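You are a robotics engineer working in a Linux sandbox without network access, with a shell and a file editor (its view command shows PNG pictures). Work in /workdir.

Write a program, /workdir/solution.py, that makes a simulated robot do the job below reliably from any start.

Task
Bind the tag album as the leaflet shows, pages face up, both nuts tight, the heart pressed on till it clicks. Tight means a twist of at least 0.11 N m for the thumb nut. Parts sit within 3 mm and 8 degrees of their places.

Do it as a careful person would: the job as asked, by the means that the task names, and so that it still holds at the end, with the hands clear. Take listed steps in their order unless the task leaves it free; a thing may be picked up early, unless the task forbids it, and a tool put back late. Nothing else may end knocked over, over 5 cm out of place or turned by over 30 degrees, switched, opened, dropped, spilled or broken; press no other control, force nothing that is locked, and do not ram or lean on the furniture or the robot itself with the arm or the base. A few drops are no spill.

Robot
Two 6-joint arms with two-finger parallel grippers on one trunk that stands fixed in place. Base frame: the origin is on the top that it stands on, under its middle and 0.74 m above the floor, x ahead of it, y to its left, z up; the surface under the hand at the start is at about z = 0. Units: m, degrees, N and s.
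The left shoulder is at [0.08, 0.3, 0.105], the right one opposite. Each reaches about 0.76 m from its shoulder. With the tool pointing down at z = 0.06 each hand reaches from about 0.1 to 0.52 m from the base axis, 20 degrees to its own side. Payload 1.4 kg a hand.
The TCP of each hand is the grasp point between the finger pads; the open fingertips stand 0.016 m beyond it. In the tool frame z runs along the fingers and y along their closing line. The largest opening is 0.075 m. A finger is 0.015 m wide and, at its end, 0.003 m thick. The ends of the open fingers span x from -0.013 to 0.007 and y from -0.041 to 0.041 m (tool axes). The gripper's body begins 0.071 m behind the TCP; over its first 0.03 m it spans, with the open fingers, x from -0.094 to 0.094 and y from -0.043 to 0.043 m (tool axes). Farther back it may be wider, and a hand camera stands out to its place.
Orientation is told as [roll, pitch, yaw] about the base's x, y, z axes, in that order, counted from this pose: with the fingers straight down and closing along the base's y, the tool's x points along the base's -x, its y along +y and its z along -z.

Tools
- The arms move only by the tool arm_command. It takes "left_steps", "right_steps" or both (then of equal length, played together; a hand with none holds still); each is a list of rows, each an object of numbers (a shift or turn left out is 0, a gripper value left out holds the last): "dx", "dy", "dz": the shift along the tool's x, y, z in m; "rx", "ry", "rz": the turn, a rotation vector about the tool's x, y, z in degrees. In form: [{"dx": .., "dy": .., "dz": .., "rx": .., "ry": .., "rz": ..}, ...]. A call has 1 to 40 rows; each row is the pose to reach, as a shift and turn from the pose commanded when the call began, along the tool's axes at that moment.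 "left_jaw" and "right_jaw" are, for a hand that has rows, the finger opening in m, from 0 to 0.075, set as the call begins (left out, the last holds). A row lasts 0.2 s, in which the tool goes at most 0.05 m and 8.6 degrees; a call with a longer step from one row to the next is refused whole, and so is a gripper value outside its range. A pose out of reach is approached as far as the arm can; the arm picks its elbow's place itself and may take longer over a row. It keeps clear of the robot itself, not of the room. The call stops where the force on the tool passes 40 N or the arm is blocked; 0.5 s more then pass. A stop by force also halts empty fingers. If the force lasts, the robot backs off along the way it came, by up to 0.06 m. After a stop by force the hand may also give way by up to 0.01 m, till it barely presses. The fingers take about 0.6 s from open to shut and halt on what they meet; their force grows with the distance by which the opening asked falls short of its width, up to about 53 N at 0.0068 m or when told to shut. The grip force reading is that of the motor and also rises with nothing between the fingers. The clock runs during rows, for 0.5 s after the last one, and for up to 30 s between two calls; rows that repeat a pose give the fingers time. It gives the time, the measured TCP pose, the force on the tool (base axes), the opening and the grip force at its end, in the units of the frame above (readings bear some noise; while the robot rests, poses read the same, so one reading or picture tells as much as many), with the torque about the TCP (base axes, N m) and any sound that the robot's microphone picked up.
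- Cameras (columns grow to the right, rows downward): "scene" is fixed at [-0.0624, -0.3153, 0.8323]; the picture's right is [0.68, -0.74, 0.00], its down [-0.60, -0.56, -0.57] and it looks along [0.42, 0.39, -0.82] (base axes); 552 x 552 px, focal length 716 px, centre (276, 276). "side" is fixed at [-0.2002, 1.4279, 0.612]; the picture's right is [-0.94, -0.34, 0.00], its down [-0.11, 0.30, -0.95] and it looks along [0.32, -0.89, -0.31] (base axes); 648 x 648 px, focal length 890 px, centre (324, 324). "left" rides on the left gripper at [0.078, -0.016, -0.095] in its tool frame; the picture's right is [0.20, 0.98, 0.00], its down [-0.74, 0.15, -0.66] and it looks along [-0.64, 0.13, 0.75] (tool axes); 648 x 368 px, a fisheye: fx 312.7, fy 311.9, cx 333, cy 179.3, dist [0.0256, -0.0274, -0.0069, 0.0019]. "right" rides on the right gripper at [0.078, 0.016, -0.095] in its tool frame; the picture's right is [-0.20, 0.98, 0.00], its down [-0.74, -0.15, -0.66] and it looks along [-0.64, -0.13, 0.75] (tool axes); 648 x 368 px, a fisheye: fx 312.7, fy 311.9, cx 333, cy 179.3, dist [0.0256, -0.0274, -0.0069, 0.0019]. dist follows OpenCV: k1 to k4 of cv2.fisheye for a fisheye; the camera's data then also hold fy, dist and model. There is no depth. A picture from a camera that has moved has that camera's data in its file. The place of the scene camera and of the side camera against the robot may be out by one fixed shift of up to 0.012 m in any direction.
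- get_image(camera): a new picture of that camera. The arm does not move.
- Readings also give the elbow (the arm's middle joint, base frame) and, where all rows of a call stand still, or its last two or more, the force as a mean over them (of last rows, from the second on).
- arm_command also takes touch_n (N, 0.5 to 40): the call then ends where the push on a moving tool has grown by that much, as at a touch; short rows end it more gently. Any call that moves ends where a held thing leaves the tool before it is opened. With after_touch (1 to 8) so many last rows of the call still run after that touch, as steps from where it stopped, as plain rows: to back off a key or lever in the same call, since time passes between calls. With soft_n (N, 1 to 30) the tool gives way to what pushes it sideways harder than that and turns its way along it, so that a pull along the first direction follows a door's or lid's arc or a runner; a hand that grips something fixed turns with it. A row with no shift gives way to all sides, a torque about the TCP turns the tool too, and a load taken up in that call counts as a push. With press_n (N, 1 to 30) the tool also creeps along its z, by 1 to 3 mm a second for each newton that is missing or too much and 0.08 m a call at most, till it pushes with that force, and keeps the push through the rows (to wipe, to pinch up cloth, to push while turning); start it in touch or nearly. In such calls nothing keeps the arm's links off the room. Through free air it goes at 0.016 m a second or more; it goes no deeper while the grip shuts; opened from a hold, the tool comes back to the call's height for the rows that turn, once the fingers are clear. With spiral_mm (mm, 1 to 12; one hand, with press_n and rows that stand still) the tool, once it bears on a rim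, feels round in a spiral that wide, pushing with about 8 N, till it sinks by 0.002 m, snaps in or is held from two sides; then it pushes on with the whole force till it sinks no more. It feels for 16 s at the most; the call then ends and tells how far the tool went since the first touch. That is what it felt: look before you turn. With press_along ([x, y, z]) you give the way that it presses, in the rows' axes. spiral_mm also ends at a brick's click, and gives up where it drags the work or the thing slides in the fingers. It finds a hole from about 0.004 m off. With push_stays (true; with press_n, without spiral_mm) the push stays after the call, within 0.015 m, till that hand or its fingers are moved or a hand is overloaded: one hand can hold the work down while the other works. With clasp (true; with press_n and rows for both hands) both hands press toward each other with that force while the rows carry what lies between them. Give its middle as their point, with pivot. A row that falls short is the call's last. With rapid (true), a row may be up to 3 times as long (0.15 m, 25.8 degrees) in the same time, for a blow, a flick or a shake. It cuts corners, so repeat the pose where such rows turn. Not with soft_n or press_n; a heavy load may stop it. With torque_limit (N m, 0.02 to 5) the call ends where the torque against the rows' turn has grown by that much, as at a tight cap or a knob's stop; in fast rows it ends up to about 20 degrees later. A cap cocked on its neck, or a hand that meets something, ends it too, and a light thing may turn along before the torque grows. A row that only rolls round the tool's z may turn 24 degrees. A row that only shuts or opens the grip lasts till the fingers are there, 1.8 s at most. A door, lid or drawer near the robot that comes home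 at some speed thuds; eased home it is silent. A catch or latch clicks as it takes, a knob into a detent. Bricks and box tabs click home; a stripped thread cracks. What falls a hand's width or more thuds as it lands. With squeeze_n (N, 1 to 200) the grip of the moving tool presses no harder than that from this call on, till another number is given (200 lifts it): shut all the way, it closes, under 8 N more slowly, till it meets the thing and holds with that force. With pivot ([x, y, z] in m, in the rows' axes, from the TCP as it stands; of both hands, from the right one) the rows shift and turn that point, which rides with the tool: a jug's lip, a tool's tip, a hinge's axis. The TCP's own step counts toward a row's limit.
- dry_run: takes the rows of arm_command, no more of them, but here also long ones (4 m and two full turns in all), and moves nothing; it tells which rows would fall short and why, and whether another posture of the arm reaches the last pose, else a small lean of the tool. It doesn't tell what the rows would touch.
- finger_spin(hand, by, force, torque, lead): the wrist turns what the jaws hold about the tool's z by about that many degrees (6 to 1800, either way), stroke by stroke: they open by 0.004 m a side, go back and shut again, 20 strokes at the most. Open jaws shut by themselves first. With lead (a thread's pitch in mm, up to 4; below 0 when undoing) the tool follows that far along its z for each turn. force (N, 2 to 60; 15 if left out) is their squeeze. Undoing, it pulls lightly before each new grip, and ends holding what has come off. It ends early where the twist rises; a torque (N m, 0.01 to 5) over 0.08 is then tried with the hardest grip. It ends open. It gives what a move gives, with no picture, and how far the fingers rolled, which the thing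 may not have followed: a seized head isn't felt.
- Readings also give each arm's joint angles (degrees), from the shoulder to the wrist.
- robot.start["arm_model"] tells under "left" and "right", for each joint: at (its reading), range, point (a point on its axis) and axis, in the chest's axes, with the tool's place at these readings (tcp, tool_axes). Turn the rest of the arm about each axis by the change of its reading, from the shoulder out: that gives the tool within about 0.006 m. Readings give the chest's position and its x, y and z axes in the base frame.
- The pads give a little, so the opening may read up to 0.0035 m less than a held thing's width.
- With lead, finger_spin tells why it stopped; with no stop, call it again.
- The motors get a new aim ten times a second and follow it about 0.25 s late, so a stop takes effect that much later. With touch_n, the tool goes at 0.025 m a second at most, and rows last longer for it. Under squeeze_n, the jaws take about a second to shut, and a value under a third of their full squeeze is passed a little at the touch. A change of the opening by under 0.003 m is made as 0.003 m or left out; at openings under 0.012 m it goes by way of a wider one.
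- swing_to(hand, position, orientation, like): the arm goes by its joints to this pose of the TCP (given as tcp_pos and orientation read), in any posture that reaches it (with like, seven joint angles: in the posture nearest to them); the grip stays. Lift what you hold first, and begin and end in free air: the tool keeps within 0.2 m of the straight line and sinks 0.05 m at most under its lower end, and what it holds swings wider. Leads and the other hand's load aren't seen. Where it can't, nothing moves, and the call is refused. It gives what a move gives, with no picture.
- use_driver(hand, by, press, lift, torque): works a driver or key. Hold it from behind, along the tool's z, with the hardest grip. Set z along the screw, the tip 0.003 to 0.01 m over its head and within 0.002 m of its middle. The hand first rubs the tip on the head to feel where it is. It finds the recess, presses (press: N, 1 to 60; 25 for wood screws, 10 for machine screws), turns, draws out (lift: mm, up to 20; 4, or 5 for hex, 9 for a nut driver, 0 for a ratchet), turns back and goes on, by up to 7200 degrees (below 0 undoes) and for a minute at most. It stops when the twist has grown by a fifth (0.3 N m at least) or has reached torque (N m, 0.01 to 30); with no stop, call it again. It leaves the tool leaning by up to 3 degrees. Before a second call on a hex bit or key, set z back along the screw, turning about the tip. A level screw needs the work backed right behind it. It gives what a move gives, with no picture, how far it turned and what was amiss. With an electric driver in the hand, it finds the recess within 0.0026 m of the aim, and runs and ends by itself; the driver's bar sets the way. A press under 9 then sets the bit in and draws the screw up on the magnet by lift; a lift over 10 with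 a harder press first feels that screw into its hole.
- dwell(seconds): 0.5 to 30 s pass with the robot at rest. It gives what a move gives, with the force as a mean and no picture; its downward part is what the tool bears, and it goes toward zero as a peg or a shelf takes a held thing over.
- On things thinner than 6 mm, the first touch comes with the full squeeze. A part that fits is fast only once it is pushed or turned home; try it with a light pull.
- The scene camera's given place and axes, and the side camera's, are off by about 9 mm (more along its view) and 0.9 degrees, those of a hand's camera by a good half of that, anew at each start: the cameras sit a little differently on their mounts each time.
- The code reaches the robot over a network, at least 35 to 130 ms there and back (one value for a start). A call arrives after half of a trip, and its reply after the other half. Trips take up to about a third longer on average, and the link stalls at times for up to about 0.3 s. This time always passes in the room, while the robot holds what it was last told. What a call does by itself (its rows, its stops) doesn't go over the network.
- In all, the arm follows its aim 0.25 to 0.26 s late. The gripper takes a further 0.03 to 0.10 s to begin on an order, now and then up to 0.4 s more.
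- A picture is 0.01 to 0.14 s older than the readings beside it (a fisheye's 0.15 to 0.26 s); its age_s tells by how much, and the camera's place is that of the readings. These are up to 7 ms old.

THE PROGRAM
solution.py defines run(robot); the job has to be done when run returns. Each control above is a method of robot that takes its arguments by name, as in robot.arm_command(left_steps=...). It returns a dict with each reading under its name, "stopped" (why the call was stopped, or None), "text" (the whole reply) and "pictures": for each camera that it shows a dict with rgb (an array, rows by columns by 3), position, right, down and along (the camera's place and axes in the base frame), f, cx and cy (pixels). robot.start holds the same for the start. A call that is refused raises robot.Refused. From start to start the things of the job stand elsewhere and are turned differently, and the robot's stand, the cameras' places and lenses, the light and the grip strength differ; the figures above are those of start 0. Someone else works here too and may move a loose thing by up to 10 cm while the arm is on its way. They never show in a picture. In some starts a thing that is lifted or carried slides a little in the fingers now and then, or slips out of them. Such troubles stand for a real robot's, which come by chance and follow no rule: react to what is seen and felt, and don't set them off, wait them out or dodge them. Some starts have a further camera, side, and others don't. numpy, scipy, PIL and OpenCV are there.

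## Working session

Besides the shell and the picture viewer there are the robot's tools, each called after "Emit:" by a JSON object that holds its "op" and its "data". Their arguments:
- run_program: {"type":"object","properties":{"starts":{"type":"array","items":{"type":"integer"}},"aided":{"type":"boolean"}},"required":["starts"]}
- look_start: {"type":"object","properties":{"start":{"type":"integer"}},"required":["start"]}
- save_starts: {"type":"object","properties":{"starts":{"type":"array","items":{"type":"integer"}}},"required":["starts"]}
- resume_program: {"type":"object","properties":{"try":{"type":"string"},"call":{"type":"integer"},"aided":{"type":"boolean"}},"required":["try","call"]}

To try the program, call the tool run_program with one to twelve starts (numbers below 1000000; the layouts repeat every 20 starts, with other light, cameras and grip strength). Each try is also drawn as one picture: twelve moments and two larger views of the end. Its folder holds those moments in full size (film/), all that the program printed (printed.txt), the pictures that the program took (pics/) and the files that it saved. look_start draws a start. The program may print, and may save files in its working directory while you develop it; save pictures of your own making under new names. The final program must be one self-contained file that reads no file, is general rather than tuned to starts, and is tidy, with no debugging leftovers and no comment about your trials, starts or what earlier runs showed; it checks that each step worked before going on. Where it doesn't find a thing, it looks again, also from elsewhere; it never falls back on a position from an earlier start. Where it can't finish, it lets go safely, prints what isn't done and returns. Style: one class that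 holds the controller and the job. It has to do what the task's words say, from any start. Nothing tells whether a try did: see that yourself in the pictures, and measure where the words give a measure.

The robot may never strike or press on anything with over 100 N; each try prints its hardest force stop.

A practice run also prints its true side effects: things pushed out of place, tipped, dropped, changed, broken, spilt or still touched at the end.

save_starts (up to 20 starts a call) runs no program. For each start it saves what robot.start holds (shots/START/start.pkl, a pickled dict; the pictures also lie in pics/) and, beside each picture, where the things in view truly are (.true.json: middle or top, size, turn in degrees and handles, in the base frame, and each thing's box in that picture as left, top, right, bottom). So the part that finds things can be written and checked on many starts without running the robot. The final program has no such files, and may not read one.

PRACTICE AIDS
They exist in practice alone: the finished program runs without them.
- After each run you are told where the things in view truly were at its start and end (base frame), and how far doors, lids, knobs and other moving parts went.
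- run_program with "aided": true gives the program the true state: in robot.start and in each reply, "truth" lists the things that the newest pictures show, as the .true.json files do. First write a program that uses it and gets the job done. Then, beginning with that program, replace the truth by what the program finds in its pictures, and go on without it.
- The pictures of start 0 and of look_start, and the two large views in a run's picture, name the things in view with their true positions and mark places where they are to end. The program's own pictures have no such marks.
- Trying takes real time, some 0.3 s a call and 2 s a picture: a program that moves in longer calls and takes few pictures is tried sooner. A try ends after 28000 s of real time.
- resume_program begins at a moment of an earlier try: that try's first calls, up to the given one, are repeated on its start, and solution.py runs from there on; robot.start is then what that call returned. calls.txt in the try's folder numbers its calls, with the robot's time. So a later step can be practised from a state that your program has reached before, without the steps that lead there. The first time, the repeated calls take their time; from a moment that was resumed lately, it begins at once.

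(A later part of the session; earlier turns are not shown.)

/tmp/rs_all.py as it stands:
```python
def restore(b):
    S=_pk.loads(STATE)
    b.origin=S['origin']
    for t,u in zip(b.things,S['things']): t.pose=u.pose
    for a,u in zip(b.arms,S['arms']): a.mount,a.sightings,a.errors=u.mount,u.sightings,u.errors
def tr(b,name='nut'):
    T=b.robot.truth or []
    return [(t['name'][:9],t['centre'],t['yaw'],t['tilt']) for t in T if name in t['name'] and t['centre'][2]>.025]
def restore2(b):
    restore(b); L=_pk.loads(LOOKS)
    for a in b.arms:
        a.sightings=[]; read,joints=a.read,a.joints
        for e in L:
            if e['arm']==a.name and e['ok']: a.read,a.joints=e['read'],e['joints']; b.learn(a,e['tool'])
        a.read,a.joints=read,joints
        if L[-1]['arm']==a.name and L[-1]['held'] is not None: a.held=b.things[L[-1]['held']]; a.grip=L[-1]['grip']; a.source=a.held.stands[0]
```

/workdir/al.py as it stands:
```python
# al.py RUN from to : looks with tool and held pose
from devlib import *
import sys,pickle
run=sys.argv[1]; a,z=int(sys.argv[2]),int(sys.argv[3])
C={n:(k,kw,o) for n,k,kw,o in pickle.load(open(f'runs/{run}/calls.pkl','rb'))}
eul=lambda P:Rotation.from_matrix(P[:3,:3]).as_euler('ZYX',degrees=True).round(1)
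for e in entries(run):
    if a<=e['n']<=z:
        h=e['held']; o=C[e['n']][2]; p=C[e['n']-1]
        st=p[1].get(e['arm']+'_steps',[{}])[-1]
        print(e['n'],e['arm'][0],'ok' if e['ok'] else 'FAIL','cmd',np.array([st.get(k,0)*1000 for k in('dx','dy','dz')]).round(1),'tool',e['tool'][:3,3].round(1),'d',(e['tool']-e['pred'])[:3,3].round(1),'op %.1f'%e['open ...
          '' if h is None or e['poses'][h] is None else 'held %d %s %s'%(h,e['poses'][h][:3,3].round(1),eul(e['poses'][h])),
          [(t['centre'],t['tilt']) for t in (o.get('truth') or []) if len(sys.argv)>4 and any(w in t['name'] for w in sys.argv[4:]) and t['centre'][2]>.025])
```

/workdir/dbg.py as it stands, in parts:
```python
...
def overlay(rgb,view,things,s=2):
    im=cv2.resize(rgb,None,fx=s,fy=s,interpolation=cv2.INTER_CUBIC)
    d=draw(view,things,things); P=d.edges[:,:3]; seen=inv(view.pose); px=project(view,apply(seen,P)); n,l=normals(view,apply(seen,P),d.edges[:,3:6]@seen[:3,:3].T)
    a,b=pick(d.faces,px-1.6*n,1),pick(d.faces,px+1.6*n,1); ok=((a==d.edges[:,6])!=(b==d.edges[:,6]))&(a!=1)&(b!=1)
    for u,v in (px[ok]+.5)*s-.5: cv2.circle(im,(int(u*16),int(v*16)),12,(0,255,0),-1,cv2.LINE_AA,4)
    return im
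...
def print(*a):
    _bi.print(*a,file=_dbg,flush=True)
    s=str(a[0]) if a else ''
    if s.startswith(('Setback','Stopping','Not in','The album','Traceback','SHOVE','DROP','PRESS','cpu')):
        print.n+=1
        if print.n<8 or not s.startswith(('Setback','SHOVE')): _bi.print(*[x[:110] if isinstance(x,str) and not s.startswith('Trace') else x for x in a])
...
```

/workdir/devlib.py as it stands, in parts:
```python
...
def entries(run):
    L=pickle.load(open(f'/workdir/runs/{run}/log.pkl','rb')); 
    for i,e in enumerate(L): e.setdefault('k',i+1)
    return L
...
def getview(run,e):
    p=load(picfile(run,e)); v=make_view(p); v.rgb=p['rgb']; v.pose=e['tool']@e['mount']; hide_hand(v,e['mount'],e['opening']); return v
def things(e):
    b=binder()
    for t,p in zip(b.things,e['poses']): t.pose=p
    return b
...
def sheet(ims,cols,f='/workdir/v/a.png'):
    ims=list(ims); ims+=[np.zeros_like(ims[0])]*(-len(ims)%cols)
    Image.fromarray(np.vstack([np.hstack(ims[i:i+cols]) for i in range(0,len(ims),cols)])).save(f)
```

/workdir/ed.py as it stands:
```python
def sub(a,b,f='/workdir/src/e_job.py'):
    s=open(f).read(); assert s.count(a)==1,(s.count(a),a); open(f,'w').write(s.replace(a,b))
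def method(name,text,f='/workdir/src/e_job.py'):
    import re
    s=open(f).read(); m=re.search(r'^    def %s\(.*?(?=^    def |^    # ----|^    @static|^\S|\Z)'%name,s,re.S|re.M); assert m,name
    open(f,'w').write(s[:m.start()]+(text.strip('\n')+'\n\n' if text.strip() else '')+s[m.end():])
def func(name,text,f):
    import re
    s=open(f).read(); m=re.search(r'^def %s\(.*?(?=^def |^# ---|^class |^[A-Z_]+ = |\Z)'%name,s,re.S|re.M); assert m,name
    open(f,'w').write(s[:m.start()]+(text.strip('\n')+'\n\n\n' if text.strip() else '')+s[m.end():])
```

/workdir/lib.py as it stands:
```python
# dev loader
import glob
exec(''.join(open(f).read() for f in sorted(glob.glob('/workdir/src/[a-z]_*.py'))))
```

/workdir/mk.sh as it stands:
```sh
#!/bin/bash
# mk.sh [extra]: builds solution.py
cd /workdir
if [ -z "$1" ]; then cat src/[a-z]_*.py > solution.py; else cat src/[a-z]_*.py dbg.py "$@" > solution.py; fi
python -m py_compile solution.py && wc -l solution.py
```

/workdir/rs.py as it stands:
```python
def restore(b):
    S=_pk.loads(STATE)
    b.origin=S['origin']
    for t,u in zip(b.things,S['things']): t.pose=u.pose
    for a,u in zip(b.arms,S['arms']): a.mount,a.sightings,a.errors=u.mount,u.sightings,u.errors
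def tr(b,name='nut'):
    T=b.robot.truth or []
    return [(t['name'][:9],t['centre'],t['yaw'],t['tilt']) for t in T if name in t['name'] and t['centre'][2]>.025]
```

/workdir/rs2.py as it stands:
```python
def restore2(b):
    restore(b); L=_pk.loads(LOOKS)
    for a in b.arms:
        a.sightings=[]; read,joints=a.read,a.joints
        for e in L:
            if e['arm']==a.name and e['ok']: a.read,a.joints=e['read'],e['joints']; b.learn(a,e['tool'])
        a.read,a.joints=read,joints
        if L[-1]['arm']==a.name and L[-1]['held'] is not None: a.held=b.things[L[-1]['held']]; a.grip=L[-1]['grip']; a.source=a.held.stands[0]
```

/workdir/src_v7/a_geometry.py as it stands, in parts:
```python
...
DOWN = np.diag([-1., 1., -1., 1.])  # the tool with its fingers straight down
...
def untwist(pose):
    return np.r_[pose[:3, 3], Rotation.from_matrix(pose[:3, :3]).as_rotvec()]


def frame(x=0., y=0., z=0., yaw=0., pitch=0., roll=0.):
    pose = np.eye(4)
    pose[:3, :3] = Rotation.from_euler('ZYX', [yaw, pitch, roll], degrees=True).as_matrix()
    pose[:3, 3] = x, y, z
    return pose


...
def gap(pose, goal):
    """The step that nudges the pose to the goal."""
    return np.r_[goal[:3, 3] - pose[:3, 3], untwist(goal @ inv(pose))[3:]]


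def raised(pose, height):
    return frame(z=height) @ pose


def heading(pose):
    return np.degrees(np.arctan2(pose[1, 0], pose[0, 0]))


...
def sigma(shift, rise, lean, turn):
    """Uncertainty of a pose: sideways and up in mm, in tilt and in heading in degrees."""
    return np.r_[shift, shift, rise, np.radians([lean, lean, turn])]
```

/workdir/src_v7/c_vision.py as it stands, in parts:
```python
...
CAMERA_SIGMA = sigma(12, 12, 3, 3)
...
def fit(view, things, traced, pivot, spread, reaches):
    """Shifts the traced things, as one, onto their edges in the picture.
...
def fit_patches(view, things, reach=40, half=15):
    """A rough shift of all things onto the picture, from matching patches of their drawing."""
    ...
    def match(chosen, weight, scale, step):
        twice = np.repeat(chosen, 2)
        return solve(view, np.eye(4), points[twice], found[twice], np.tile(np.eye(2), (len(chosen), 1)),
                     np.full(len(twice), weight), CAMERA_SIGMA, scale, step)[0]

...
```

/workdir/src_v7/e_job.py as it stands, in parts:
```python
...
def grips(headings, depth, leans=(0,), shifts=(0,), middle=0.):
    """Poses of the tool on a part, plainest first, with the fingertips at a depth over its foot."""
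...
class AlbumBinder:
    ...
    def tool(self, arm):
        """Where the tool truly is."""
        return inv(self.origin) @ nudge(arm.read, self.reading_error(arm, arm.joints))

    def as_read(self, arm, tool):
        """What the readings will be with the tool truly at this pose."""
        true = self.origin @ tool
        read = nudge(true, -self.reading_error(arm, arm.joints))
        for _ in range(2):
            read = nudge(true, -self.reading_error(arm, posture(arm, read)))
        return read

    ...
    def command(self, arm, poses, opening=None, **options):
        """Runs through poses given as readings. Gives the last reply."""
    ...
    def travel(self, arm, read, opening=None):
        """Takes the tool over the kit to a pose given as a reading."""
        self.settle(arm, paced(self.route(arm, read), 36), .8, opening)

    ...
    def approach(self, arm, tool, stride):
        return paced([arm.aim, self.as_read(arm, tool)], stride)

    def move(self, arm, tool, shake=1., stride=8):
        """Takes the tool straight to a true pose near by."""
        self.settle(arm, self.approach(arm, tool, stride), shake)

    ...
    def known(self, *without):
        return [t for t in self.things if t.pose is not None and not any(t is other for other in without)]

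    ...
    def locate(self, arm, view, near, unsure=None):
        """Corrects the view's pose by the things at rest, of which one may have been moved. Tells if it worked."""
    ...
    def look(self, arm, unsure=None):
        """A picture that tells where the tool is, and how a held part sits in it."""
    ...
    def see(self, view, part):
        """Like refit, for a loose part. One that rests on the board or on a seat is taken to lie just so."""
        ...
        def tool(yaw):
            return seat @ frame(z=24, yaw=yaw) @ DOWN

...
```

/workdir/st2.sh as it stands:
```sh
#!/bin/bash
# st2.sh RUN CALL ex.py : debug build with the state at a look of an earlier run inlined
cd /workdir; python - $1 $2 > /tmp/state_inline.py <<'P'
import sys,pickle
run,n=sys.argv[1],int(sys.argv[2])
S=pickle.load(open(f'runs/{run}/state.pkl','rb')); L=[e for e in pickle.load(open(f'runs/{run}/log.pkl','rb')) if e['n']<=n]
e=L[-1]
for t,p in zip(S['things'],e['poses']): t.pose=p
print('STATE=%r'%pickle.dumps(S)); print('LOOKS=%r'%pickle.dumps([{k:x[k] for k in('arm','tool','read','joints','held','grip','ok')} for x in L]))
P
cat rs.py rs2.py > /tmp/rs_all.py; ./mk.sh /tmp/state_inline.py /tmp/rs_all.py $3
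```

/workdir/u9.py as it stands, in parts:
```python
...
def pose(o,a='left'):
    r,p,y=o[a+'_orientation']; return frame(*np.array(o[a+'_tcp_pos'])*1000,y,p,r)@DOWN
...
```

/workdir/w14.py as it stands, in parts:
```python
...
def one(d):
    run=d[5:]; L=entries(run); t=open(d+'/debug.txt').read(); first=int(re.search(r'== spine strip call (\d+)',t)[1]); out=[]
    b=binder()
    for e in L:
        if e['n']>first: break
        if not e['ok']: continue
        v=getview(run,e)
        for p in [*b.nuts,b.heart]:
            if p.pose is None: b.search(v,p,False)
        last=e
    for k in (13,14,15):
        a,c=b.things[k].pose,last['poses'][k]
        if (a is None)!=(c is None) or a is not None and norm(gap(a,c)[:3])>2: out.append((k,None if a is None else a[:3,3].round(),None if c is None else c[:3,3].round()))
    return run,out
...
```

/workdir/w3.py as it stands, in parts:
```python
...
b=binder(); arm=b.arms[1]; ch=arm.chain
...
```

```bash
cd /workdir; cat > ov.py <<'E'
# ov.py RUN n n ...: raw + overlay of looks, with locate's tallies
from devlib import *
import sys
run=sys.argv[1]; E={e['n']:e for e in entries(run)}; o=[]
for n in [n for n in map(int,sys.argv[2:]) if n in E]:
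    e=E[n]; v=getview(run,e); b=things(e)
    held=None if e['held'] is None else b.things[e['held']]
    resting=b.known(held)
    shift,agree,visible=fit(v,b.known(),resting,v.pose,sigma(3,3,.6,.6),(7,4,2.5,2))
    print(n,e['ok'],untwist(shift)[:3].round(1),' '.join('%s:%.0f/%.0f'%([t is r for t in b.things].index(True),a,w) for r,a,w in zip(resting,agree,visible) if w>.5))
    v.pose=inv(shift)@v.pose
    c=overlay(v.rgb,v,b.known(),1).copy(); cv2.putText(c,str(n),(5,20),0,.7,(255,0,0),2); o+=[v.rgb,c]
sheet(o,2)
E
python ov.py 051_start45 307 309 365; cat src/c_vision.py | sed -n 1,260p
```

```text
307 True [-0.1 -0.2 -0.1] 0:14/29 1:13/15 2:19/50 4:11/14 6:18/20 9:39/42 10:210/216 11:130/170 15:3/4
309 False [-0.3 -0.3  0.1] 0:12/29 1:12/13 2:1/30 4:7/9 6:14/14 9:25/32 10:206/214 11:124/162
365 False [-0.6 -0.7 -0.7] 0:15/38 1:9/11 2:2/28 4:0/2 6:6/9 9:13/15 10:215/223 11:120/159

# -------------------------------------------------------------------- vision

HIDDEN = 1  # face number of what the robot covers in a picture
CAMERA_SIGMA = sigma(12, 12, 3, 3)
GAMMA = 2.

# Three ridges of a finger at eight depths: x, and y outward from the pad.
FINGER_DEPTHS = np.array([16, 14, 6, -4, -12, -30, -48, -58.])
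FINGER_RIDGES = np.array([
    [[5.5, 5.8, 5.5, 5.3, 5.7, 5.5, 5.2, 4.3], [2.1, 2.8, 4.5, 6.3, 7.6, 15.4, 23.2, 25.7]],
    [[4.6, 3.8, 3.9, 4.1, 4.9, 6.7, 8, 9], [0, 0, 0, .2, .9, 2, 3.6, 4]],
    [[-1.4, -6.9, -14.1, -23.3, -31, -45.4, -52.4, -56], [0, 0, 0, .4, 1, 1.7, 1, 0]]])


def fingers(opening):
    """Points in the tool's frame, indexed by finger, ridge and depth."""
    return np.array([[np.c_[x, side * (opening / 2 + y), FINGER_DEPTHS] for x, y in FINGER_RIDGES]
                     for side in (-1, 1)])


def make_view(picture):
    """A picture with its colours balanced, its lens, and its camera's pose as read (base frame)."""
    image = picture['rgb'].astype(np.float32)
    soft = cv2.GaussianBlur(image, (0, 0), 2)
    light = soft.mean(2)
    colourful = np.ptp(soft, axis=2) / (light + 1)
    bright = light >= np.median(light)
    neutral = bright & (colourful <= np.median(colourful[bright]))
    image *= (GREY / np.maximum(np.median(soft[neutral], 0), 1)).astype(np.float32)

    soft = cv2.GaussianBlur(image, (0, 0), 1.2)
    dark = ((soft.max(2) < 85) & (np.ptp(soft, axis=2) < np.minimum(28, 6 + .4 * soft.max(2)))).astype(np.uint8)
    dark = cv2.morphologyEx(dark, cv2.MORPH_CLOSE, np.ones((5, 5)))
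    dark = cv2.morphologyEx(dark, cv2.MORPH_OPEN, np.ones((3, 3)))
    _, labels, stats, _ = cv2.connectedComponentsWithStats(dark)
    dark = (stats[labels, cv2.CC_STAT_AREA] > 1500) & (labels > 0)

    pose = np.eye(4)
    pose[:3, :3] = Rotation.from_matrix(np.c_[picture['right'], picture['down'], picture['along']]).as_matrix()
    pose[:3, 3] = np.array(picture['position']) * 1000
    return Record(image=cv2.GaussianBlur(image, (0, 0), .7), size=light.shape, dark=dark, pose=pose,
                  focal=np.array([picture['f'], picture.get('fy', picture['f'])]),
                  centre=np.array([picture['cx'], picture['cy']]), fisheye=picture.get('dist'))


def overhead(x, y, length, width, step):
    """A view from far above on a patch of the board, with step mm to a pixel."""
    size = (int(width / step) | 1, int(length / step) | 1)
    return Record(size=size, hidden=np.zeros(size, bool), focal=np.full(2, 1e6 / step), fisheye=None,
                  centre=np.array(size[::-1]) // 2, pose=frame(x, y, 1e6, roll=180))


def bulge(view, angle):
    square = np.minimum(angle, 1.3) ** 2
    return 1 + square * np.polyval(view.fisheye[::-1], square)


def project(view, points):
    """Pixels of points given in the camera's frame."""
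    if view.fisheye is None:
        scale = 1 / np.maximum(points[:, 2], 10)
    else:
        radius = np.hypot(points[:, 0], points[:, 1]) + 1e-9
        angle = np.arctan2(radius, points[:, 2])
        scale = angle * bulge(view, angle) / radius
    return view.centre + view.focal * points[:, :2] * scale[:, None]


def ground(view, pixels, height):
    """Where the rays of these pixels meet a level plane."""
    flat = (pixels - view.centre) / view.focal
    depth = np.ones(len(flat))
    if view.fisheye is not None:
        angle = radius = norm(flat, axis=1) + 1e-9
        for _ in range(8):
            angle = radius / bulge(view, angle)
        depth = radius / np.tan(angle)
    rays = np.c_[flat, depth] @ view.pose[:3, :3].T
    return view.pose[:3, 3] + rays * ((height - view.pose[2, 3]) / rays[:, 2:])


def fill(canvas, pixels, value):
    corners = np.round(np.clip(pixels, -4000, 4000) * 16).astype(np.int32)
    cv2.fillPoly(canvas, [corners], int(value), cv2.LINE_8, 4)


def draw(view, things, traced=(), shift=np.eye(4)):
    """Draws the things, lowest first, as a map of numbered faces.

    The traced things are drawn shifted, and their edges are listed as rows:
    the place before the shift, the direction, the face and a weight.
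    """
    faces = np.zeros(view.size, np.int32)
    colours, owners, heights, shiny, edges = [DESK, DARK], [None, None], [-11, 0], [True, False], [np.zeros((0, 8))]
    blocks = []
    for thing in things:
        trace = any(thing is other for other in traced)
        seen = inv(view.pose) @ (shift @ thing.pose if trace else thing.pose)
        eye = inv(seen)[:3, 3]
        for block in thing.shape:
            near, far, side = (block.high, block.low, 1) if eye[2] > 0 else (block.low, block.high, -1)
            blocks.append((thing.pose[2, 3] + side * near, thing, trace, seen, eye, block, near, far))
    for _, thing, trace, seen, eye, block, near, far in sorted(blocks, key=lambda entry: entry[0]):
        top, foot = lift(block.outline, near), lift(block.outline, far)

        def paint(pixels, colour):
            fill(faces, pixels, len(colours))
            colours.append(colour)
            owners.append(thing)
            shiny.append(block.shiny)
            heights.append(apply(thing.pose, [top, foot])[..., 2].max())
            return len(colours) - 1

        def note(start, end, face, weight):
            if trace:
                edges.append(np.c_[apply(thing.pose, (start + end) / 2), (end - start) @ thing.pose[:3, :3].T,
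                                   np.full(len(start), face), np.ones(len(start)) * weight])

        top_pixels, foot_pixels = project(view, apply(seen, top)), project(view, apply(seen, foot))
        after = np.roll(np.arange(len(top)), -1)
        facing = np.cross(eye - top, top[after] - top)[:, 2] > 0
        for first in np.flatnonzero(facing & ~np.roll(facing, 1)):
            run = (first + np.arange(np.argmin(np.roll(facing, -first)) + 1)) % len(top)
            side = paint(np.vstack([top_pixels[run], foot_pixels[run[::-1]]]), block.colour * block.shade)
            note(foot[run[:-1]], foot[run[1:]], side, .3 * block.weight)
            note(foot[run[[0]]], top[run[[0]]], side, block.weight)
            note(foot[run[[-1]]], top[run[[-1]]], side, block.weight)
        note(top, top[after], paint(top_pixels, block.colour), block.weight * np.where(facing, .6, 1))
        for outline, colour in block.marks:
            mark = lift(outline, near)
            note(mark, np.roll(mark, -1, 0), paint(project(view, apply(seen, mark)), colour), 1)
    faces[view.hidden] = HIDDEN
    return Record(faces=faces, colours=np.array(colours, float), owners=owners,
                  heights=np.array(heights), shiny=np.array(shiny), edges=np.vstack(edges))


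def pick(table, pixels, outside):
    column, row = np.round(pixels).astype(int).T
    inside = (column >= 2) & (column < table.shape[1] - 2) & (row >= 2) & (row < table.shape[0] - 2)
    return np.where(inside, table[row * inside, column * inside], outside)


def normals(view, points, directions):
    """Unit normals, in the picture, of short edges in the camera's frame, and the edges' lengths."""
    span = project(view, points + directions / 2) - project(view, points - directions / 2)
    length = norm(span, axis=1) + 1e-9
    return span[:, ::-1] * [1, -1] / length[:, None], length


def seek_edges(image, pixels, normal, change, reach):
    """Seeks each expected change of colour along its normal. Gives the pixels and their certainty.

    Where gloss or shadow upsets the brightness, the change of tint alone may tell the edge.
    """
    steps = np.arange(-reach - 1, reach + 1.01, .5)
    profile = 0
    for aside in (-1.2, 0, 1.2):
        start = pixels + aside * normal[:, ::-1] * [-1, 1]
        where = (start[:, None] + steps[:, None] * normal[:, None]).astype(np.float32)
        profile += cv2.remap(image, where, None, cv2.INTER_CUBIC, borderMode=cv2.BORDER_REPLICATE) / 3
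    if reach <= 3:  # blur spreads light, not grey values: bright things would seem too large
        level = profile.mean(1, keepdims=True) + 10
        profile = level * (np.maximum(profile + 10, 0) / level) ** GAMMA / GAMMA
    steps, each, found = steps[2:-2], np.arange(len(pixels)), []
    tint = change - change.mean(1, keepdims=True)
    for sought, noise, trust in ((change, 4, 1), (.4 * tint, 1.2, .85 * (norm(tint, axis=1) > 50))):
        size = norm(sought, axis=1) + 1e-9
        slope = np.einsum('nsc,nc->ns', profile[:, 2:] - profile[:, :-2], sought / size[:, None])
        middle = slope[:, 1:-1]
        peaks = (middle >= slope[:, 2:]) & (middle > slope[:, :-2])
        score = peaks * np.minimum(middle, .3 * size[:, None]) * np.exp(-.75 * (steps / reach) ** 2)
        best = score.argmax(1)
        before, peak, after = (slope[each, best + k] for k in range(3))
        offset = steps[best] + np.clip(.25 * (before - after) / np.minimum(before - 2 * peak + after, -1e-6), -1, 1)
        clear = np.clip((peak / noise - 1) / 5, 0, 1) * np.clip(peak / (.15 * size), 0, 1)
        found.append((offset, trust * (score.max(1) > 0) * clear))
    offset, certainty = np.where(found[0][1] >= found[1][1], *found)
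    return pixels + offset[:, None] * normal, certainty


def solve(view, seen, points, pixels, normal, weight, spread, scale, step, rounds=4):
    """The step of the points' frame, seen from the camera, that brings them onto their edges."""
    for _ in range(rounds):
        moved = apply(twist(step), points)
        before = apply(seen, moved)
        shown = project(view, before)
        miss = ((shown - pixels) * normal).sum(1)
        pull = np.stack([((project(view, before + .01 * axis) - shown) * normal).sum(1) * 100
                         for axis in seen[:3, :3].T], 1)
        slope = np.c_[pull, np.cross(moved - step[:3], pull)]
        trust = weight ** 2 / (1 + (miss / scale) ** 2) / scale ** 2
        change = -np.linalg.solve(slope.T @ (slope * trust[:, None]) + np.diag(spread ** -2),
                                  slope.T @ (trust * miss) + step / spread ** 2)
        step = untwist(nudge(twist(step), change))
    return step, miss


def fit(view, things, traced, pivot, spread, reaches):
    """Shifts the traced things, as one, onto their edges in the picture.

    Gives the shift and, for each of them, how much of its edges agrees and how much is visible.
    """
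    step = np.zeros(6)
    for reach in reaches:
        shift = pivot @ twist(step) @ inv(pivot)
        drawing = draw(view, things, traced, shift)
        points, directions, face, weight = np.split(drawing.edges, [3, 6, 7], 1)
        seen = inv(view.pose) @ shift
        pixels = project(view, apply(seen, points))
        normal, length = normals(view, apply(seen, points), directions @ seen[:3, :3].T)
        far_a, a, b, far_b = (pick(drawing.faces, pixels + k * normal, HIDDEN) for k in (-2.8, -1.6, 1.6, 2.8))
        change = drawing.colours[b] - drawing.colours[a]
        weight = weight[:, 0] * np.sqrt(np.minimum(length / 4, 1)) * np.where((a == far_a) & (b == far_b), 1, .4)
        use = ((a == face[:, 0]) != (b == face[:, 0])) & (norm(change, axis=1) > 25) & (weight > 0)
        use &= (np.c_[far_a, a, b, far_b] != HIDDEN).all(1)
        if use.sum() < 6:
            return np.eye(4), np.zeros(len(traced)), np.zeros(len(traced))
        found, certainty = seek_edges(view.image, pixels[use], normal[use], change[use], reach)
        step, miss = solve(view, inv(view.pose) @ pivot, apply(inv(pivot), points[use]), found, normal[use],
                           weight[use] * certainty, spread, reach / 4, step)
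    owned = np.array([[drawing.owners[int(number)] is thing for number in face[use, 0]] for thing in traced])
    agree = weight[use] * certainty * (abs(miss) < 1)
    mirrored = drawing.shiny[a[use]] & drawing.shiny[b[use]]  # brass may match its own reflections or the desk
    return pivot @ twist(step) @ inv(pivot), owned @ agree, owned @ np.where(mirrored, agree, weight[use])


def hues(colours):
    return colours / (colours.sum(-1, keepdims=True) + 20)


def hue_misses(seen, meant, glare):
    """How far hues lie from those meant, with these paled more and more by glare."""
    return [norm(seen - meant - pale * (.32 - meant), axis=-1) for pale in np.linspace(0, glare, 4)]


def looks_like(view, others, part):
    """Whether the picture's colours, brightness and glare aside, are those of a part, not of what is behind it."""
    front, behind = draw(view, others + [part]), draw(view, others)
    mine = np.array([owner is part for owner in front.owners])[front.faces]
    if not mine.any():
        return False
    seen = hues(view.image[mine])
    meant, rival = (hues(drawing.colours[drawing.faces[mine]]) for drawing in (front, behind))
    miss = np.median(hue_misses(seen, meant, part.glare), axis=1).min()
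    return miss < min(.15, np.median(norm(seen - rival, axis=1)) + .02)


def stains(view, others, part, count=2):
    """The middle pixels of the largest patches on the kit that have a part's colour, not the other things'."""
    drawing, seen = draw(view, others), hues(view.image)
    miss = np.min(hue_misses(seen, hues(part.shape[-1].colour), part.glare / 2), 0)
    stray = (miss < .1) & (norm(seen - hues(drawing.colours)[drawing.faces], axis=2) > miss + .05)
    stray = cv2.morphologyEx((stray & (drawing.faces > HIDDEN)).astype(np.uint8), cv2.MORPH_OPEN, np.ones((5, 5)))
    _, _, stats, middles = cv2.connectedComponentsWithStats(stray)
    return middles[1:][np.argsort(-stats[1:, cv2.CC_STAT_AREA])[:count]]


def lacks_holes(view, things, part):
    """Whether the picture is not dark where a part's holes should show."""
```

View /workdir/v/a.png

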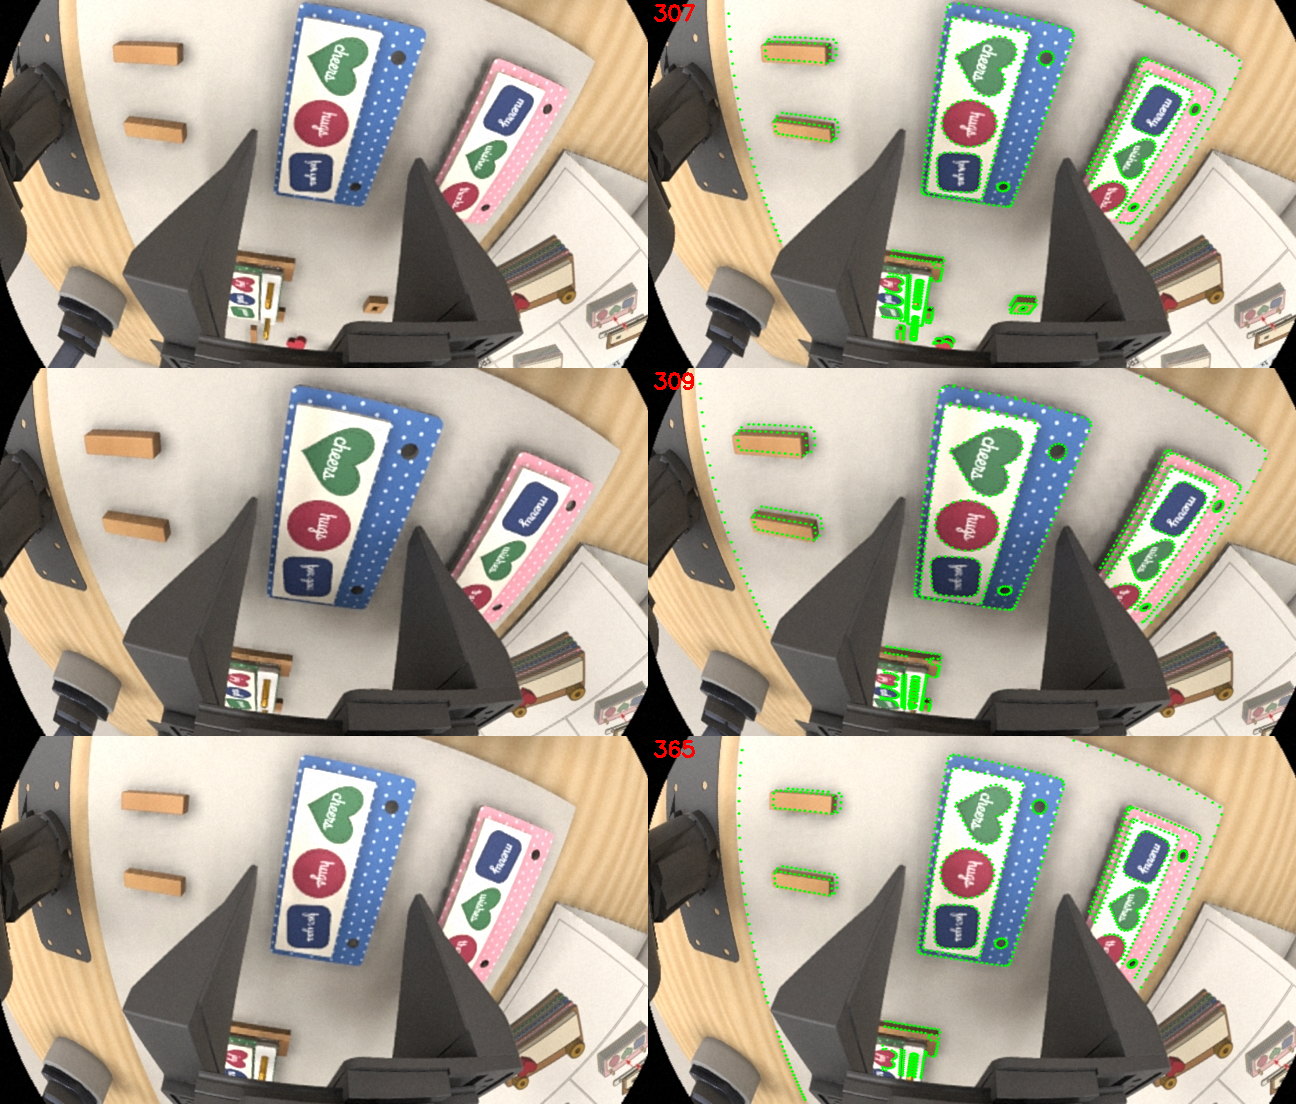

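```bash
cd /workdir; cat > lf.py <<'E'
# lf.py: re-run locate on the failed looks of runs
from devlib import *
import sys,re,os
tot=ok=0
for d in sorted(glob.glob('runs/0[45]*')):
    run=d[5:]
    if int(run[:3])<int(sys.argv[1]) or not os.path.exists(d+'/debug.txt') or not os.path.exists(d+'/log.pkl'): continue
    ns=[int(x) for x in re.findall(r'cannot make out the kit \[(\d+)\]',open(d+'/debug.txt').read())]
    L=entries(run)
    for e in L:
        if e['ok'] or e['mount'] is None or e['origin'] is None or (e['held'] is not None and e['n'] not in ns): continue
        try: v=getview(run,e)
        except Exception as x: continue
        b=things(e); arm=b.arms[e['arm']=='right']; arm.mount=e['mount']
        arm.held=None if e['held'] is None else b.things[e['held']]; arm.grip=e['grip']
        resting=b.known(arm.held); p0=v.pose
        shift,agree,visible=fit(v,b.known(),resting,v.pose,sigma(3,3,.6,.6),(7,4,2.5,2))
        r=b.locate(arm,v,True); tot+=1; ok+=r
        print(run,e['n'],'step' if e['n'] in ns else 'scan',r,gap(p0@inv(arm.mount),v.pose@inv(arm.mount))[:3].round(1),' '.join('%s:%.0f/%.0f'%([t is r for t in b.things].index(True),a,w) for r,a,w in zip(resting,agree,visible) if w>2.5))
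print(ok,tot)
E
python lf.py 40 2>&1 | cut -c1-170
```

```text
048_start40 392 step False [0. 0. 0.] 0:9/18 1:4/20 2:8/15 5:0/3 6:1/3 9:1/5 10:0/4 11:0/6 12:7/28 13:25/27 14:13/17 15:10/11
048_start40 408 step False [0. 0. 0.] 0:10/19 1:1/23 2:7/13 5:0/3 6:1/3 9:2/6 10:0/4 11:0/5 12:6/24 13:24/25 14:15/18 15:11/12
051_start45 309 step False [0. 0. 0.] 0:12/29 1:12/13 2:1/30 4:7/9 6:14/14 9:25/32 10:206/214 11:124/162
051_start45 316 step False [0. 0. 0.] 0:11/27 1:11/13 2:1/30 4:6/7 6:13/13 9:24/29 10:207/215 11:133/160
051_start45 325 step False [0. 0. 0.] 0:12/28 1:12/15 2:2/31 4:8/11 6:15/15 9:26/33 10:204/210 11:145/192
051_start45 332 step False [0. 0. 0.] 0:11/28 1:12/15 2:2/31 4:7/11 6:15/17 9:30/34 10:201/207 11:143/194
051_start45 339 step False [0. 0. 0.] 0:9/31 1:11/13 2:1/30 4:5/6 6:14/14 9:19/23 10:179/190 11:101/117
051_start45 346 step False [0. 0. 0.] 0:8/31 1:11/13 2:1/30 4:6/6 6:14/15 9:19/22 10:180/191 11:101/119
051_start45 353 step False [0. 0. 0.] 0:6/36 1:10/12 2:15/51 4:13/15 6:16/18 7:3/7 8:2/6 9:32/38 10:200/219 11:134/164 12:4/9 14:2/4 15:9/18
051_start45 360 step False [0. 0. 0.] 0:6/36 1:9/11 2:16/51 4:13/14 6:15/16 7:4/8 8:2/7 9:30/39 10:201/220 11:137/165 12:3/8 15:11/18
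051_start45 365 step False [0. 0. 0.] 0:15/38 1:9/11 2:2/28 6:6/9 9:13/15 10:215/223 11:120/159
051_start45 370 step False [0. 0. 0.] 0:15/39 1:9/11 2:1/28 6:6/8 9:16/16 10:213/223 11:124/161
0 12
```

```bash
cd /workdir; cat > /tmp/e.py <<'E'
from ed import *
method('locate','''    def locate(self, arm, view, near, unsure=None):
        """Corrects the view's pose by the things at rest, of which one may have been moved. Tells if it worked.

        The last tries do without those loose things that have had the most say.
        """
        def settle_on(pose):
            view.pose = pose
            if arm.held:
                arm.held.pose = pose @ inv(arm.mount) @ inv(arm.grip)

        resting, expected, fixed = self.known(arm.held, unsure), view.pose, len(self.fixed)
        for attempt, rough in enumerate((False, True, False, False) if near else (True,)):
            settle_on(expected)
            if rough:
                settle_on(inv(fit_patches(view, resting)) @ expected)
            spread = CAMERA_SIGMA if rough else sigma(3, 3, .6, .6)
            shift, agree, visible = fit(view, self.known(), resting, view.pose, spread, (7, 4, 2.5, 2))
            trusted = np.arange(len(resting)) != fixed + np.argmax(visible[fixed:] - 1.8 * agree[fixed:])
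            if (agree[trusted].sum() > max(17, .55 * visible[trusted].sum())
                    and agree[:fixed].sum() > .4 * visible[:fixed].sum() - 4):
                settle_on(inv(shift) @ view.pose)
                return True
            if attempt:
                del resting[fixed + np.argmax(agree[fixed:])]
        settle_on(expected)
        return False
''')
E
PYTHONPATH=. python /tmp/e.py; python lf.py 30 2>&1 | cut -c1-120
```

```text
048_start40 392 step True [-0.3  0.3 -0.5] 0:9/18 1:4/20 2:8/15 5:0/3 6:1/3 9:1/5 10:0/4 11:0/6 12:7/28 13:25/27 14:13/1
048_start40 408 step True [-0.3 -0.1 -0.4] 0:10/19 1:1/23 2:7/13 5:0/3 6:1/3 9:2/6 10:0/4 11:0/5 12:6/24 13:24/25 14:15/
051_start45 309 step True [ 2.   0.5 -1.2] 0:12/29 1:12/13 2:1/30 4:7/9 6:14/14 9:25/32 10:206/214 11:124/162
051_start45 316 step True [ 1.9  1.2 -1.7] 0:11/27 1:11/13 2:1/30 4:6/7 6:13/13 9:24/29 10:207/215 11:133/160
051_start45 325 step True [ 1.6  0.3 -1.5] 0:12/28 1:12/15 2:2/31 4:8/11 6:15/15 9:26/33 10:204/210 11:145/192
051_start45 332 step True [ 2.1  0.1 -1.7] 0:11/28 1:12/15 2:2/31 4:7/11 6:15/17 9:30/34 10:201/207 11:143/194
051_start45 339 step True [ 2.4 -0.1 -2. ] 0:9/31 1:11/13 2:1/30 4:5/6 6:14/14 9:19/23 10:179/190 11:101/117
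051_start45 346 step True [ 2.   0.7 -2.2] 0:8/31 1:11/13 2:1/30 4:6/6 6:14/15 9:19/22 10:180/191 11:101/119
051_start45 353 step True [ 1.9 -0.4 -2.1] 0:6/36 1:10/12 2:15/51 4:13/15 6:16/18 7:3/7 8:2/6 9:32/38 10:200/219 11:134/
051_start45 360 step True [ 2.   0.4 -2.4] 0:6/36 1:9/11 2:16/51 4:13/14 6:15/16 7:4/8 8:2/7 9:30/39 10:201/220 11:137/1
051_start45 365 step True [ 1.5  0.9 -1.1] 0:15/38 1:9/11 2:2/28 6:6/9 9:13/15 10:215/223 11:120/159
051_start45 370 step True [ 1.4  1.1 -1. ] 0:15/39 1:9/11 2:1/28 6:6/8 9:16/16 10:213/223 11:124/161
12 12
```

```bash
cd /workdir; python al.py 051_start59 176 226 | cut -c1-150; grep -A3 "TAKE 21[45]\|TAKE 22" runs/051_start59/debug.txt | cut -c1-120 | head; python - <<'E'
import glob,re,collections
st=collections.defaultdict(lambda:[0,0,0])
for f in sorted(glob.glob('runs/0[45]*/debug.txt')):
    L=open(f).read().split('\n')
    if 'DROP' in ''.join(L): continue
    for i,l in enumerate(L):
        m=re.match(r'TAKE (\d+) (.*) (left|right) (\d+) \[(.*?)\] \[(.*?)\] \(\)',l)
        if not m: continue
        g=list(map(float,m[5].split())); e=list(map(float,m[6].split()))
        kind=m[2].split()[-1].replace('cover','page')
        base={0:0,12:.8,24:1.2}.get(abs(e[1]),0)
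        key=(kind,round(g[2]-base) if kind in('page','strip') else 0)
        nxt=[x for x in L[i+1:i+8]]
        slip=None
        for x in nxt:
            if x.startswith(('TAKE','==')): break
            mm=re.match(r'Setback: .*held thing left.*\[(\d+)\]',x)
            if mm: slip=int(mm[1])-int(m[1]); break
        st[key][0]+=1
        if slip is not None: st[key][1 if 'row 3 ' in x or 'row 4 ' in x or 'row 2 ' in x else 2]+=1
for k in sorted(st): print(k,st[k])
E
```

```text
178 l ok cmd [-30.6  -0.6  82.7] tool [61.9 99.  42. ] d [ 0.3  0.  -0.3] op 71.8  []
180 l ok cmd [ 0.6 -0.5 24.5] tool [61.7 98.4 17.8] d [ 0.3 -0.2 -0.1] op 71.8  []
185 l ok cmd [ 10.8 -28.1 -36. ] tool [ 30.7 109.7 125.1] d [-0.8 -0.   0.4] op 74.7  []
187 l ok cmd [-1.   0.9 -0.1] tool [ 31.6 110.  124.6] d [-0.  -0.1 -0.3] op 74.7  []
191 l ok cmd [-30.9   0.2  82.2] tool [61.4 99.1 42.1] d [ 0.   0.2 -0.2] op 74.7  []
193 l ok cmd [ 0.5 -0.6 24.6] tool [60.3 99.1 17.4] d [-0.1  0.1 -0.2] op 74.7  []
198 l ok cmd [  1.6 -30.4 -35.4] tool [ 29.2  99.9 125.2] d [-0.3 -0.4  0. ] op 75.1  []
200 l ok cmd [-1.6  0.6  0.2] tool [ 30.7 100.5 124.8] d [-0.1 -0.2 -0.2] op 75.1  []
204 l ok cmd [-32.3 -20.6  82.5] tool [61.7 78.6 42.5] d [ 0.2 -0.1  0.3] op 72.2  []
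206 l ok cmd [ 1.  -0.5 25. ] tool [61.7 78.3 17.6] d [-0.2 -0.  -0.3] op 72.2  []
211 l ok cmd [ -5.9 -30.4 -35.2] tool [ 30.7  72.3 124.5] d [ 0.1 -0.5  0.1] op 75.1  []
213 l ok cmd [-5.  18.7  0. ] tool [ 32.9  90.8 125.1] d [-0.1 -0.3  0.2] op 75.1  []
217 l ok cmd [-25.6 -20.   82.6] tool [61.6 78.7 42.4] d [ 0.7 -0.3 -0.1] op 72.2  []
219 l ok cmd [ 1.2 -0.3 24.8] tool [63.1 79.4 17.4] d [-0.4  0.4  0.1] op 72.2  []
222 l ok cmd [ -0.5   0.6 -21.9] tool [62.5 80.8 39.3] d [-0.2  0.9  0.8] op 55.1 held 11 [ 62.3 100.9  22.6] [0.1 0.5 0.2] []
224 l ok cmd [-104.8  -97.8  -25.9] tool [-34.7 -21.2  66.1] d [ 0.1 -1.1 -0.2] op 55.1 held 11 [-34.8  -1.1  49.2] [ 0.3 -0.  -0. ] []
226 l ok cmd [ 1.4 -0.3  9.6] tool [-35.3 -20.6  56.5] d [-0.5 -0.2 -0.1] op 55.1 held 11 [-35.3  -0.4  39.7] [-0.   0.2  0.1] []
TAKE 215 pink page left 72 [  0.  -20.   17.6] [-90.   0.   0.] ()
== spine strip call 235 t 606
TAKE 237 spine strip left 32 [ 0.   0.  17.5] [-90.   0.   0.] ()
== front cover call 261 t 669
('heart', 0) [59, 0, 0]
('nut', 0) [140, 2, 5]
('page', 13) [9, 0, 0]
('page', 14) [6, 0, 0]
('page', 15) [204, 1, 14]
('page', 16) [1, 0, 0]
('page', 17) [2, 0, 0]
('page', 18) [9, 4, 1]
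('page', 19) [3, 1, 0]
('strip', 14) [131, 0, 1]
('strip', 17) [12, 0, 0]
('strip', 18) [31, 1, 0]
```

```bash
cd /workdir; cat > ex18.py <<'E'
VERBOSE=False
def main(b):
    restore2(b); arm=b.arms[0]; part=b.sheets[2]
    for z in (17.6,16.8,16,15.2,17.6,16.8,16,15.2,17.2,16.4,18.2):
        try:
            g=frame(z=z-15)@part.grips[1] if abs(heading(part.grips[1]@DOWN)+90)<1 else frame(z=z-15)@part.grips[0]
            b.travel(arm,b.as_read(arm,raised(part.pose@g,25)),72)
            for _ in range(3):
                v=b.look(arm); b.see(v,part); b.move(arm,part.pose@g,.8); f0=b.robot.last['left_force'][2]
            b.look(arm); t=b.tool(arm)
            b.command(arm,[arm.aim]*6,0,squeeze_n=15); op=arm.opening; t2=b.tool(arm)
            r=b.command(arm,b.approach(arm,raised(t2,22),8)+[b.as_read(arm,raised(t2,22))]*3)
            _bi.print('aim %.1f tool %.1f fz %.1f after close %.1f op %.1f -> %.1f'%(z,t[2,3],f0,t2[2,3],op,arm.opening),bool(r['stopped']))
            if not r['stopped']:
                b.command(arm,b.approach(arm,raised(t2,.5),8)+[b.as_read(arm,raised(t2,.5))]*3)
            b.command(arm,[arm.aim]*4,72)
            b.move(arm,raised(t2,30))
        except Setback as e: _bi.print(e)
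E
./st2.sh 051_start59 174 ex18.py
```

```text
1906 solution.py
```

Emit:
{"op": "resume_program", "data": {"try": "051_start59", "call": 174}}

```text
start 59: the program ran to its end; ended at 774 s after 143 calls; force stops 0; side effects: none; picture: runs/052_start59/film.png
truly, at the start (base frame, m): spine strip middle [0.257, 0.055, 0.021], turned 0.0 degrees; album page middle [0.327, 0.37, 0.022], turned -90.0 degrees; spine strip middle [0.257, 0.009, 0.021], turned 0.0 degrees; album page middle [0.227, 0.37, 0.022], turned -90.0 degrees; spine strip middle [0.257, -0.037, 0.021], turned 0.0 degrees; album page middle [0.422, 0.37, 0.022], turned -90.0 degrees; spine strip middle [0.257, -0.083, 0.021], turned 0.0 degrees; album front cover middle [0.417, -0.025, 0.023], turned -90.0 degrees; thumb nut middle [0.422, 0.07, 0.017], turned -108.0 degrees; thumb nut middle [0.318, 0.252, 0.017], turned -173.0 degrees; heart brad middle [0.343, 0.113, 0.018], turned 123.0 degrees; folded teal t-shirt middle [0.282, -0.234, 0.03], turned -89.0 degrees; folded teal t-shirt middle [0.288, -0.229, 0.01], turned -91.0 degrees; album kit board middle [0.322, 0.17, 0.01], turned -90.0 degrees; album back cover middle [0.287, 0.17, 0.029], turned -90.0 degrees; album leaflet middle [0.593, 0.098, 0.133], turned -89.0 degrees
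truly, at the end (base frame, m): spine strip middle [0.306, 0.17, 0.015], turned -90.0 degrees; album page middle [0.287, 0.17, 0.021], turned -90.0 degrees; spine strip middle [0.306, 0.17, 0.022], turned -91.0 degrees; album page middle [0.287, 0.17, 0.028], turned -90.0 degrees; spine strip middle [0.306, 0.17, 0.029], turned -90.0 degrees; album page middle [0.399, 0.268, 0.014], turned -91.0 degrees; spine strip middle [0.257, -0.083, 0.021], turned 0.0 degrees; album front cover middle [0.417, -0.025, 0.023], turned -90.0 degrees; thumb nut middle [0.422, 0.07, 0.017], turned -108.0 degrees; thumb nut middle [0.318, 0.252, 0.017], turned -173.0 degrees; heart brad middle [0.343, 0.113, 0.018], turned 122.0 degrees; album kit board middle [0.322, 0.17, 0.01], turned -90.0 degrees; album back cover middle [0.287, 0.17, 0.029], turned -90.0 degrees; folded teal t-shirt middle [0.282, -0.234, 0.03], turned -89.0 degrees; folded teal t-shirt middle [0.288, -0.229, 0.01], turned -91.0 degrees; album leaflet middle [0.593, 0.098, 0.133], turned -89.0 degrees
aim 17.6 tool 17.4 fz -0.7 after close 17.5 op 55.1 -> 55.1 False
aim 16.8 tool 16.6 fz -0.3 after close 15.6 op 55.1 -> 55.1 False
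aim 16.0 tool 15.6 fz -0.3 after close 15.7 op 55.1 -> 55.1 False
aim 15.2 tool 15.4 fz -0.2 after close 15.4 op 55.1 -> 55.1 False
aim 17.6 tool 17.3 fz 0.2 after close 17.4 op 55.1 -> 55.1 False
aim 16.8 tool 17.5 fz 0.5 after close 17.5 op 55.1 -> 55.1 False
aim 16.0 tool 16.0 fz -0.5 after close 16.0 op 55.1 -> 55.1 False
aim 15.2 tool 15.6 fz 1.2 after close 15.6 op 55.1 -> 55.1 False
aim 17.2 tool 18.2 fz 0.2 after close 18.3 op 32.2 -> 32.2 False
aim 16.4 tool 18.8 fz 3.5 after close 19.3 op 35.2 -> 32.2 False
aim 18.2 tool 18.6 fz -0.3 after close 19.2 op 32.2 -> 32.2 False
cpu 16.47358945 t 774.0
```

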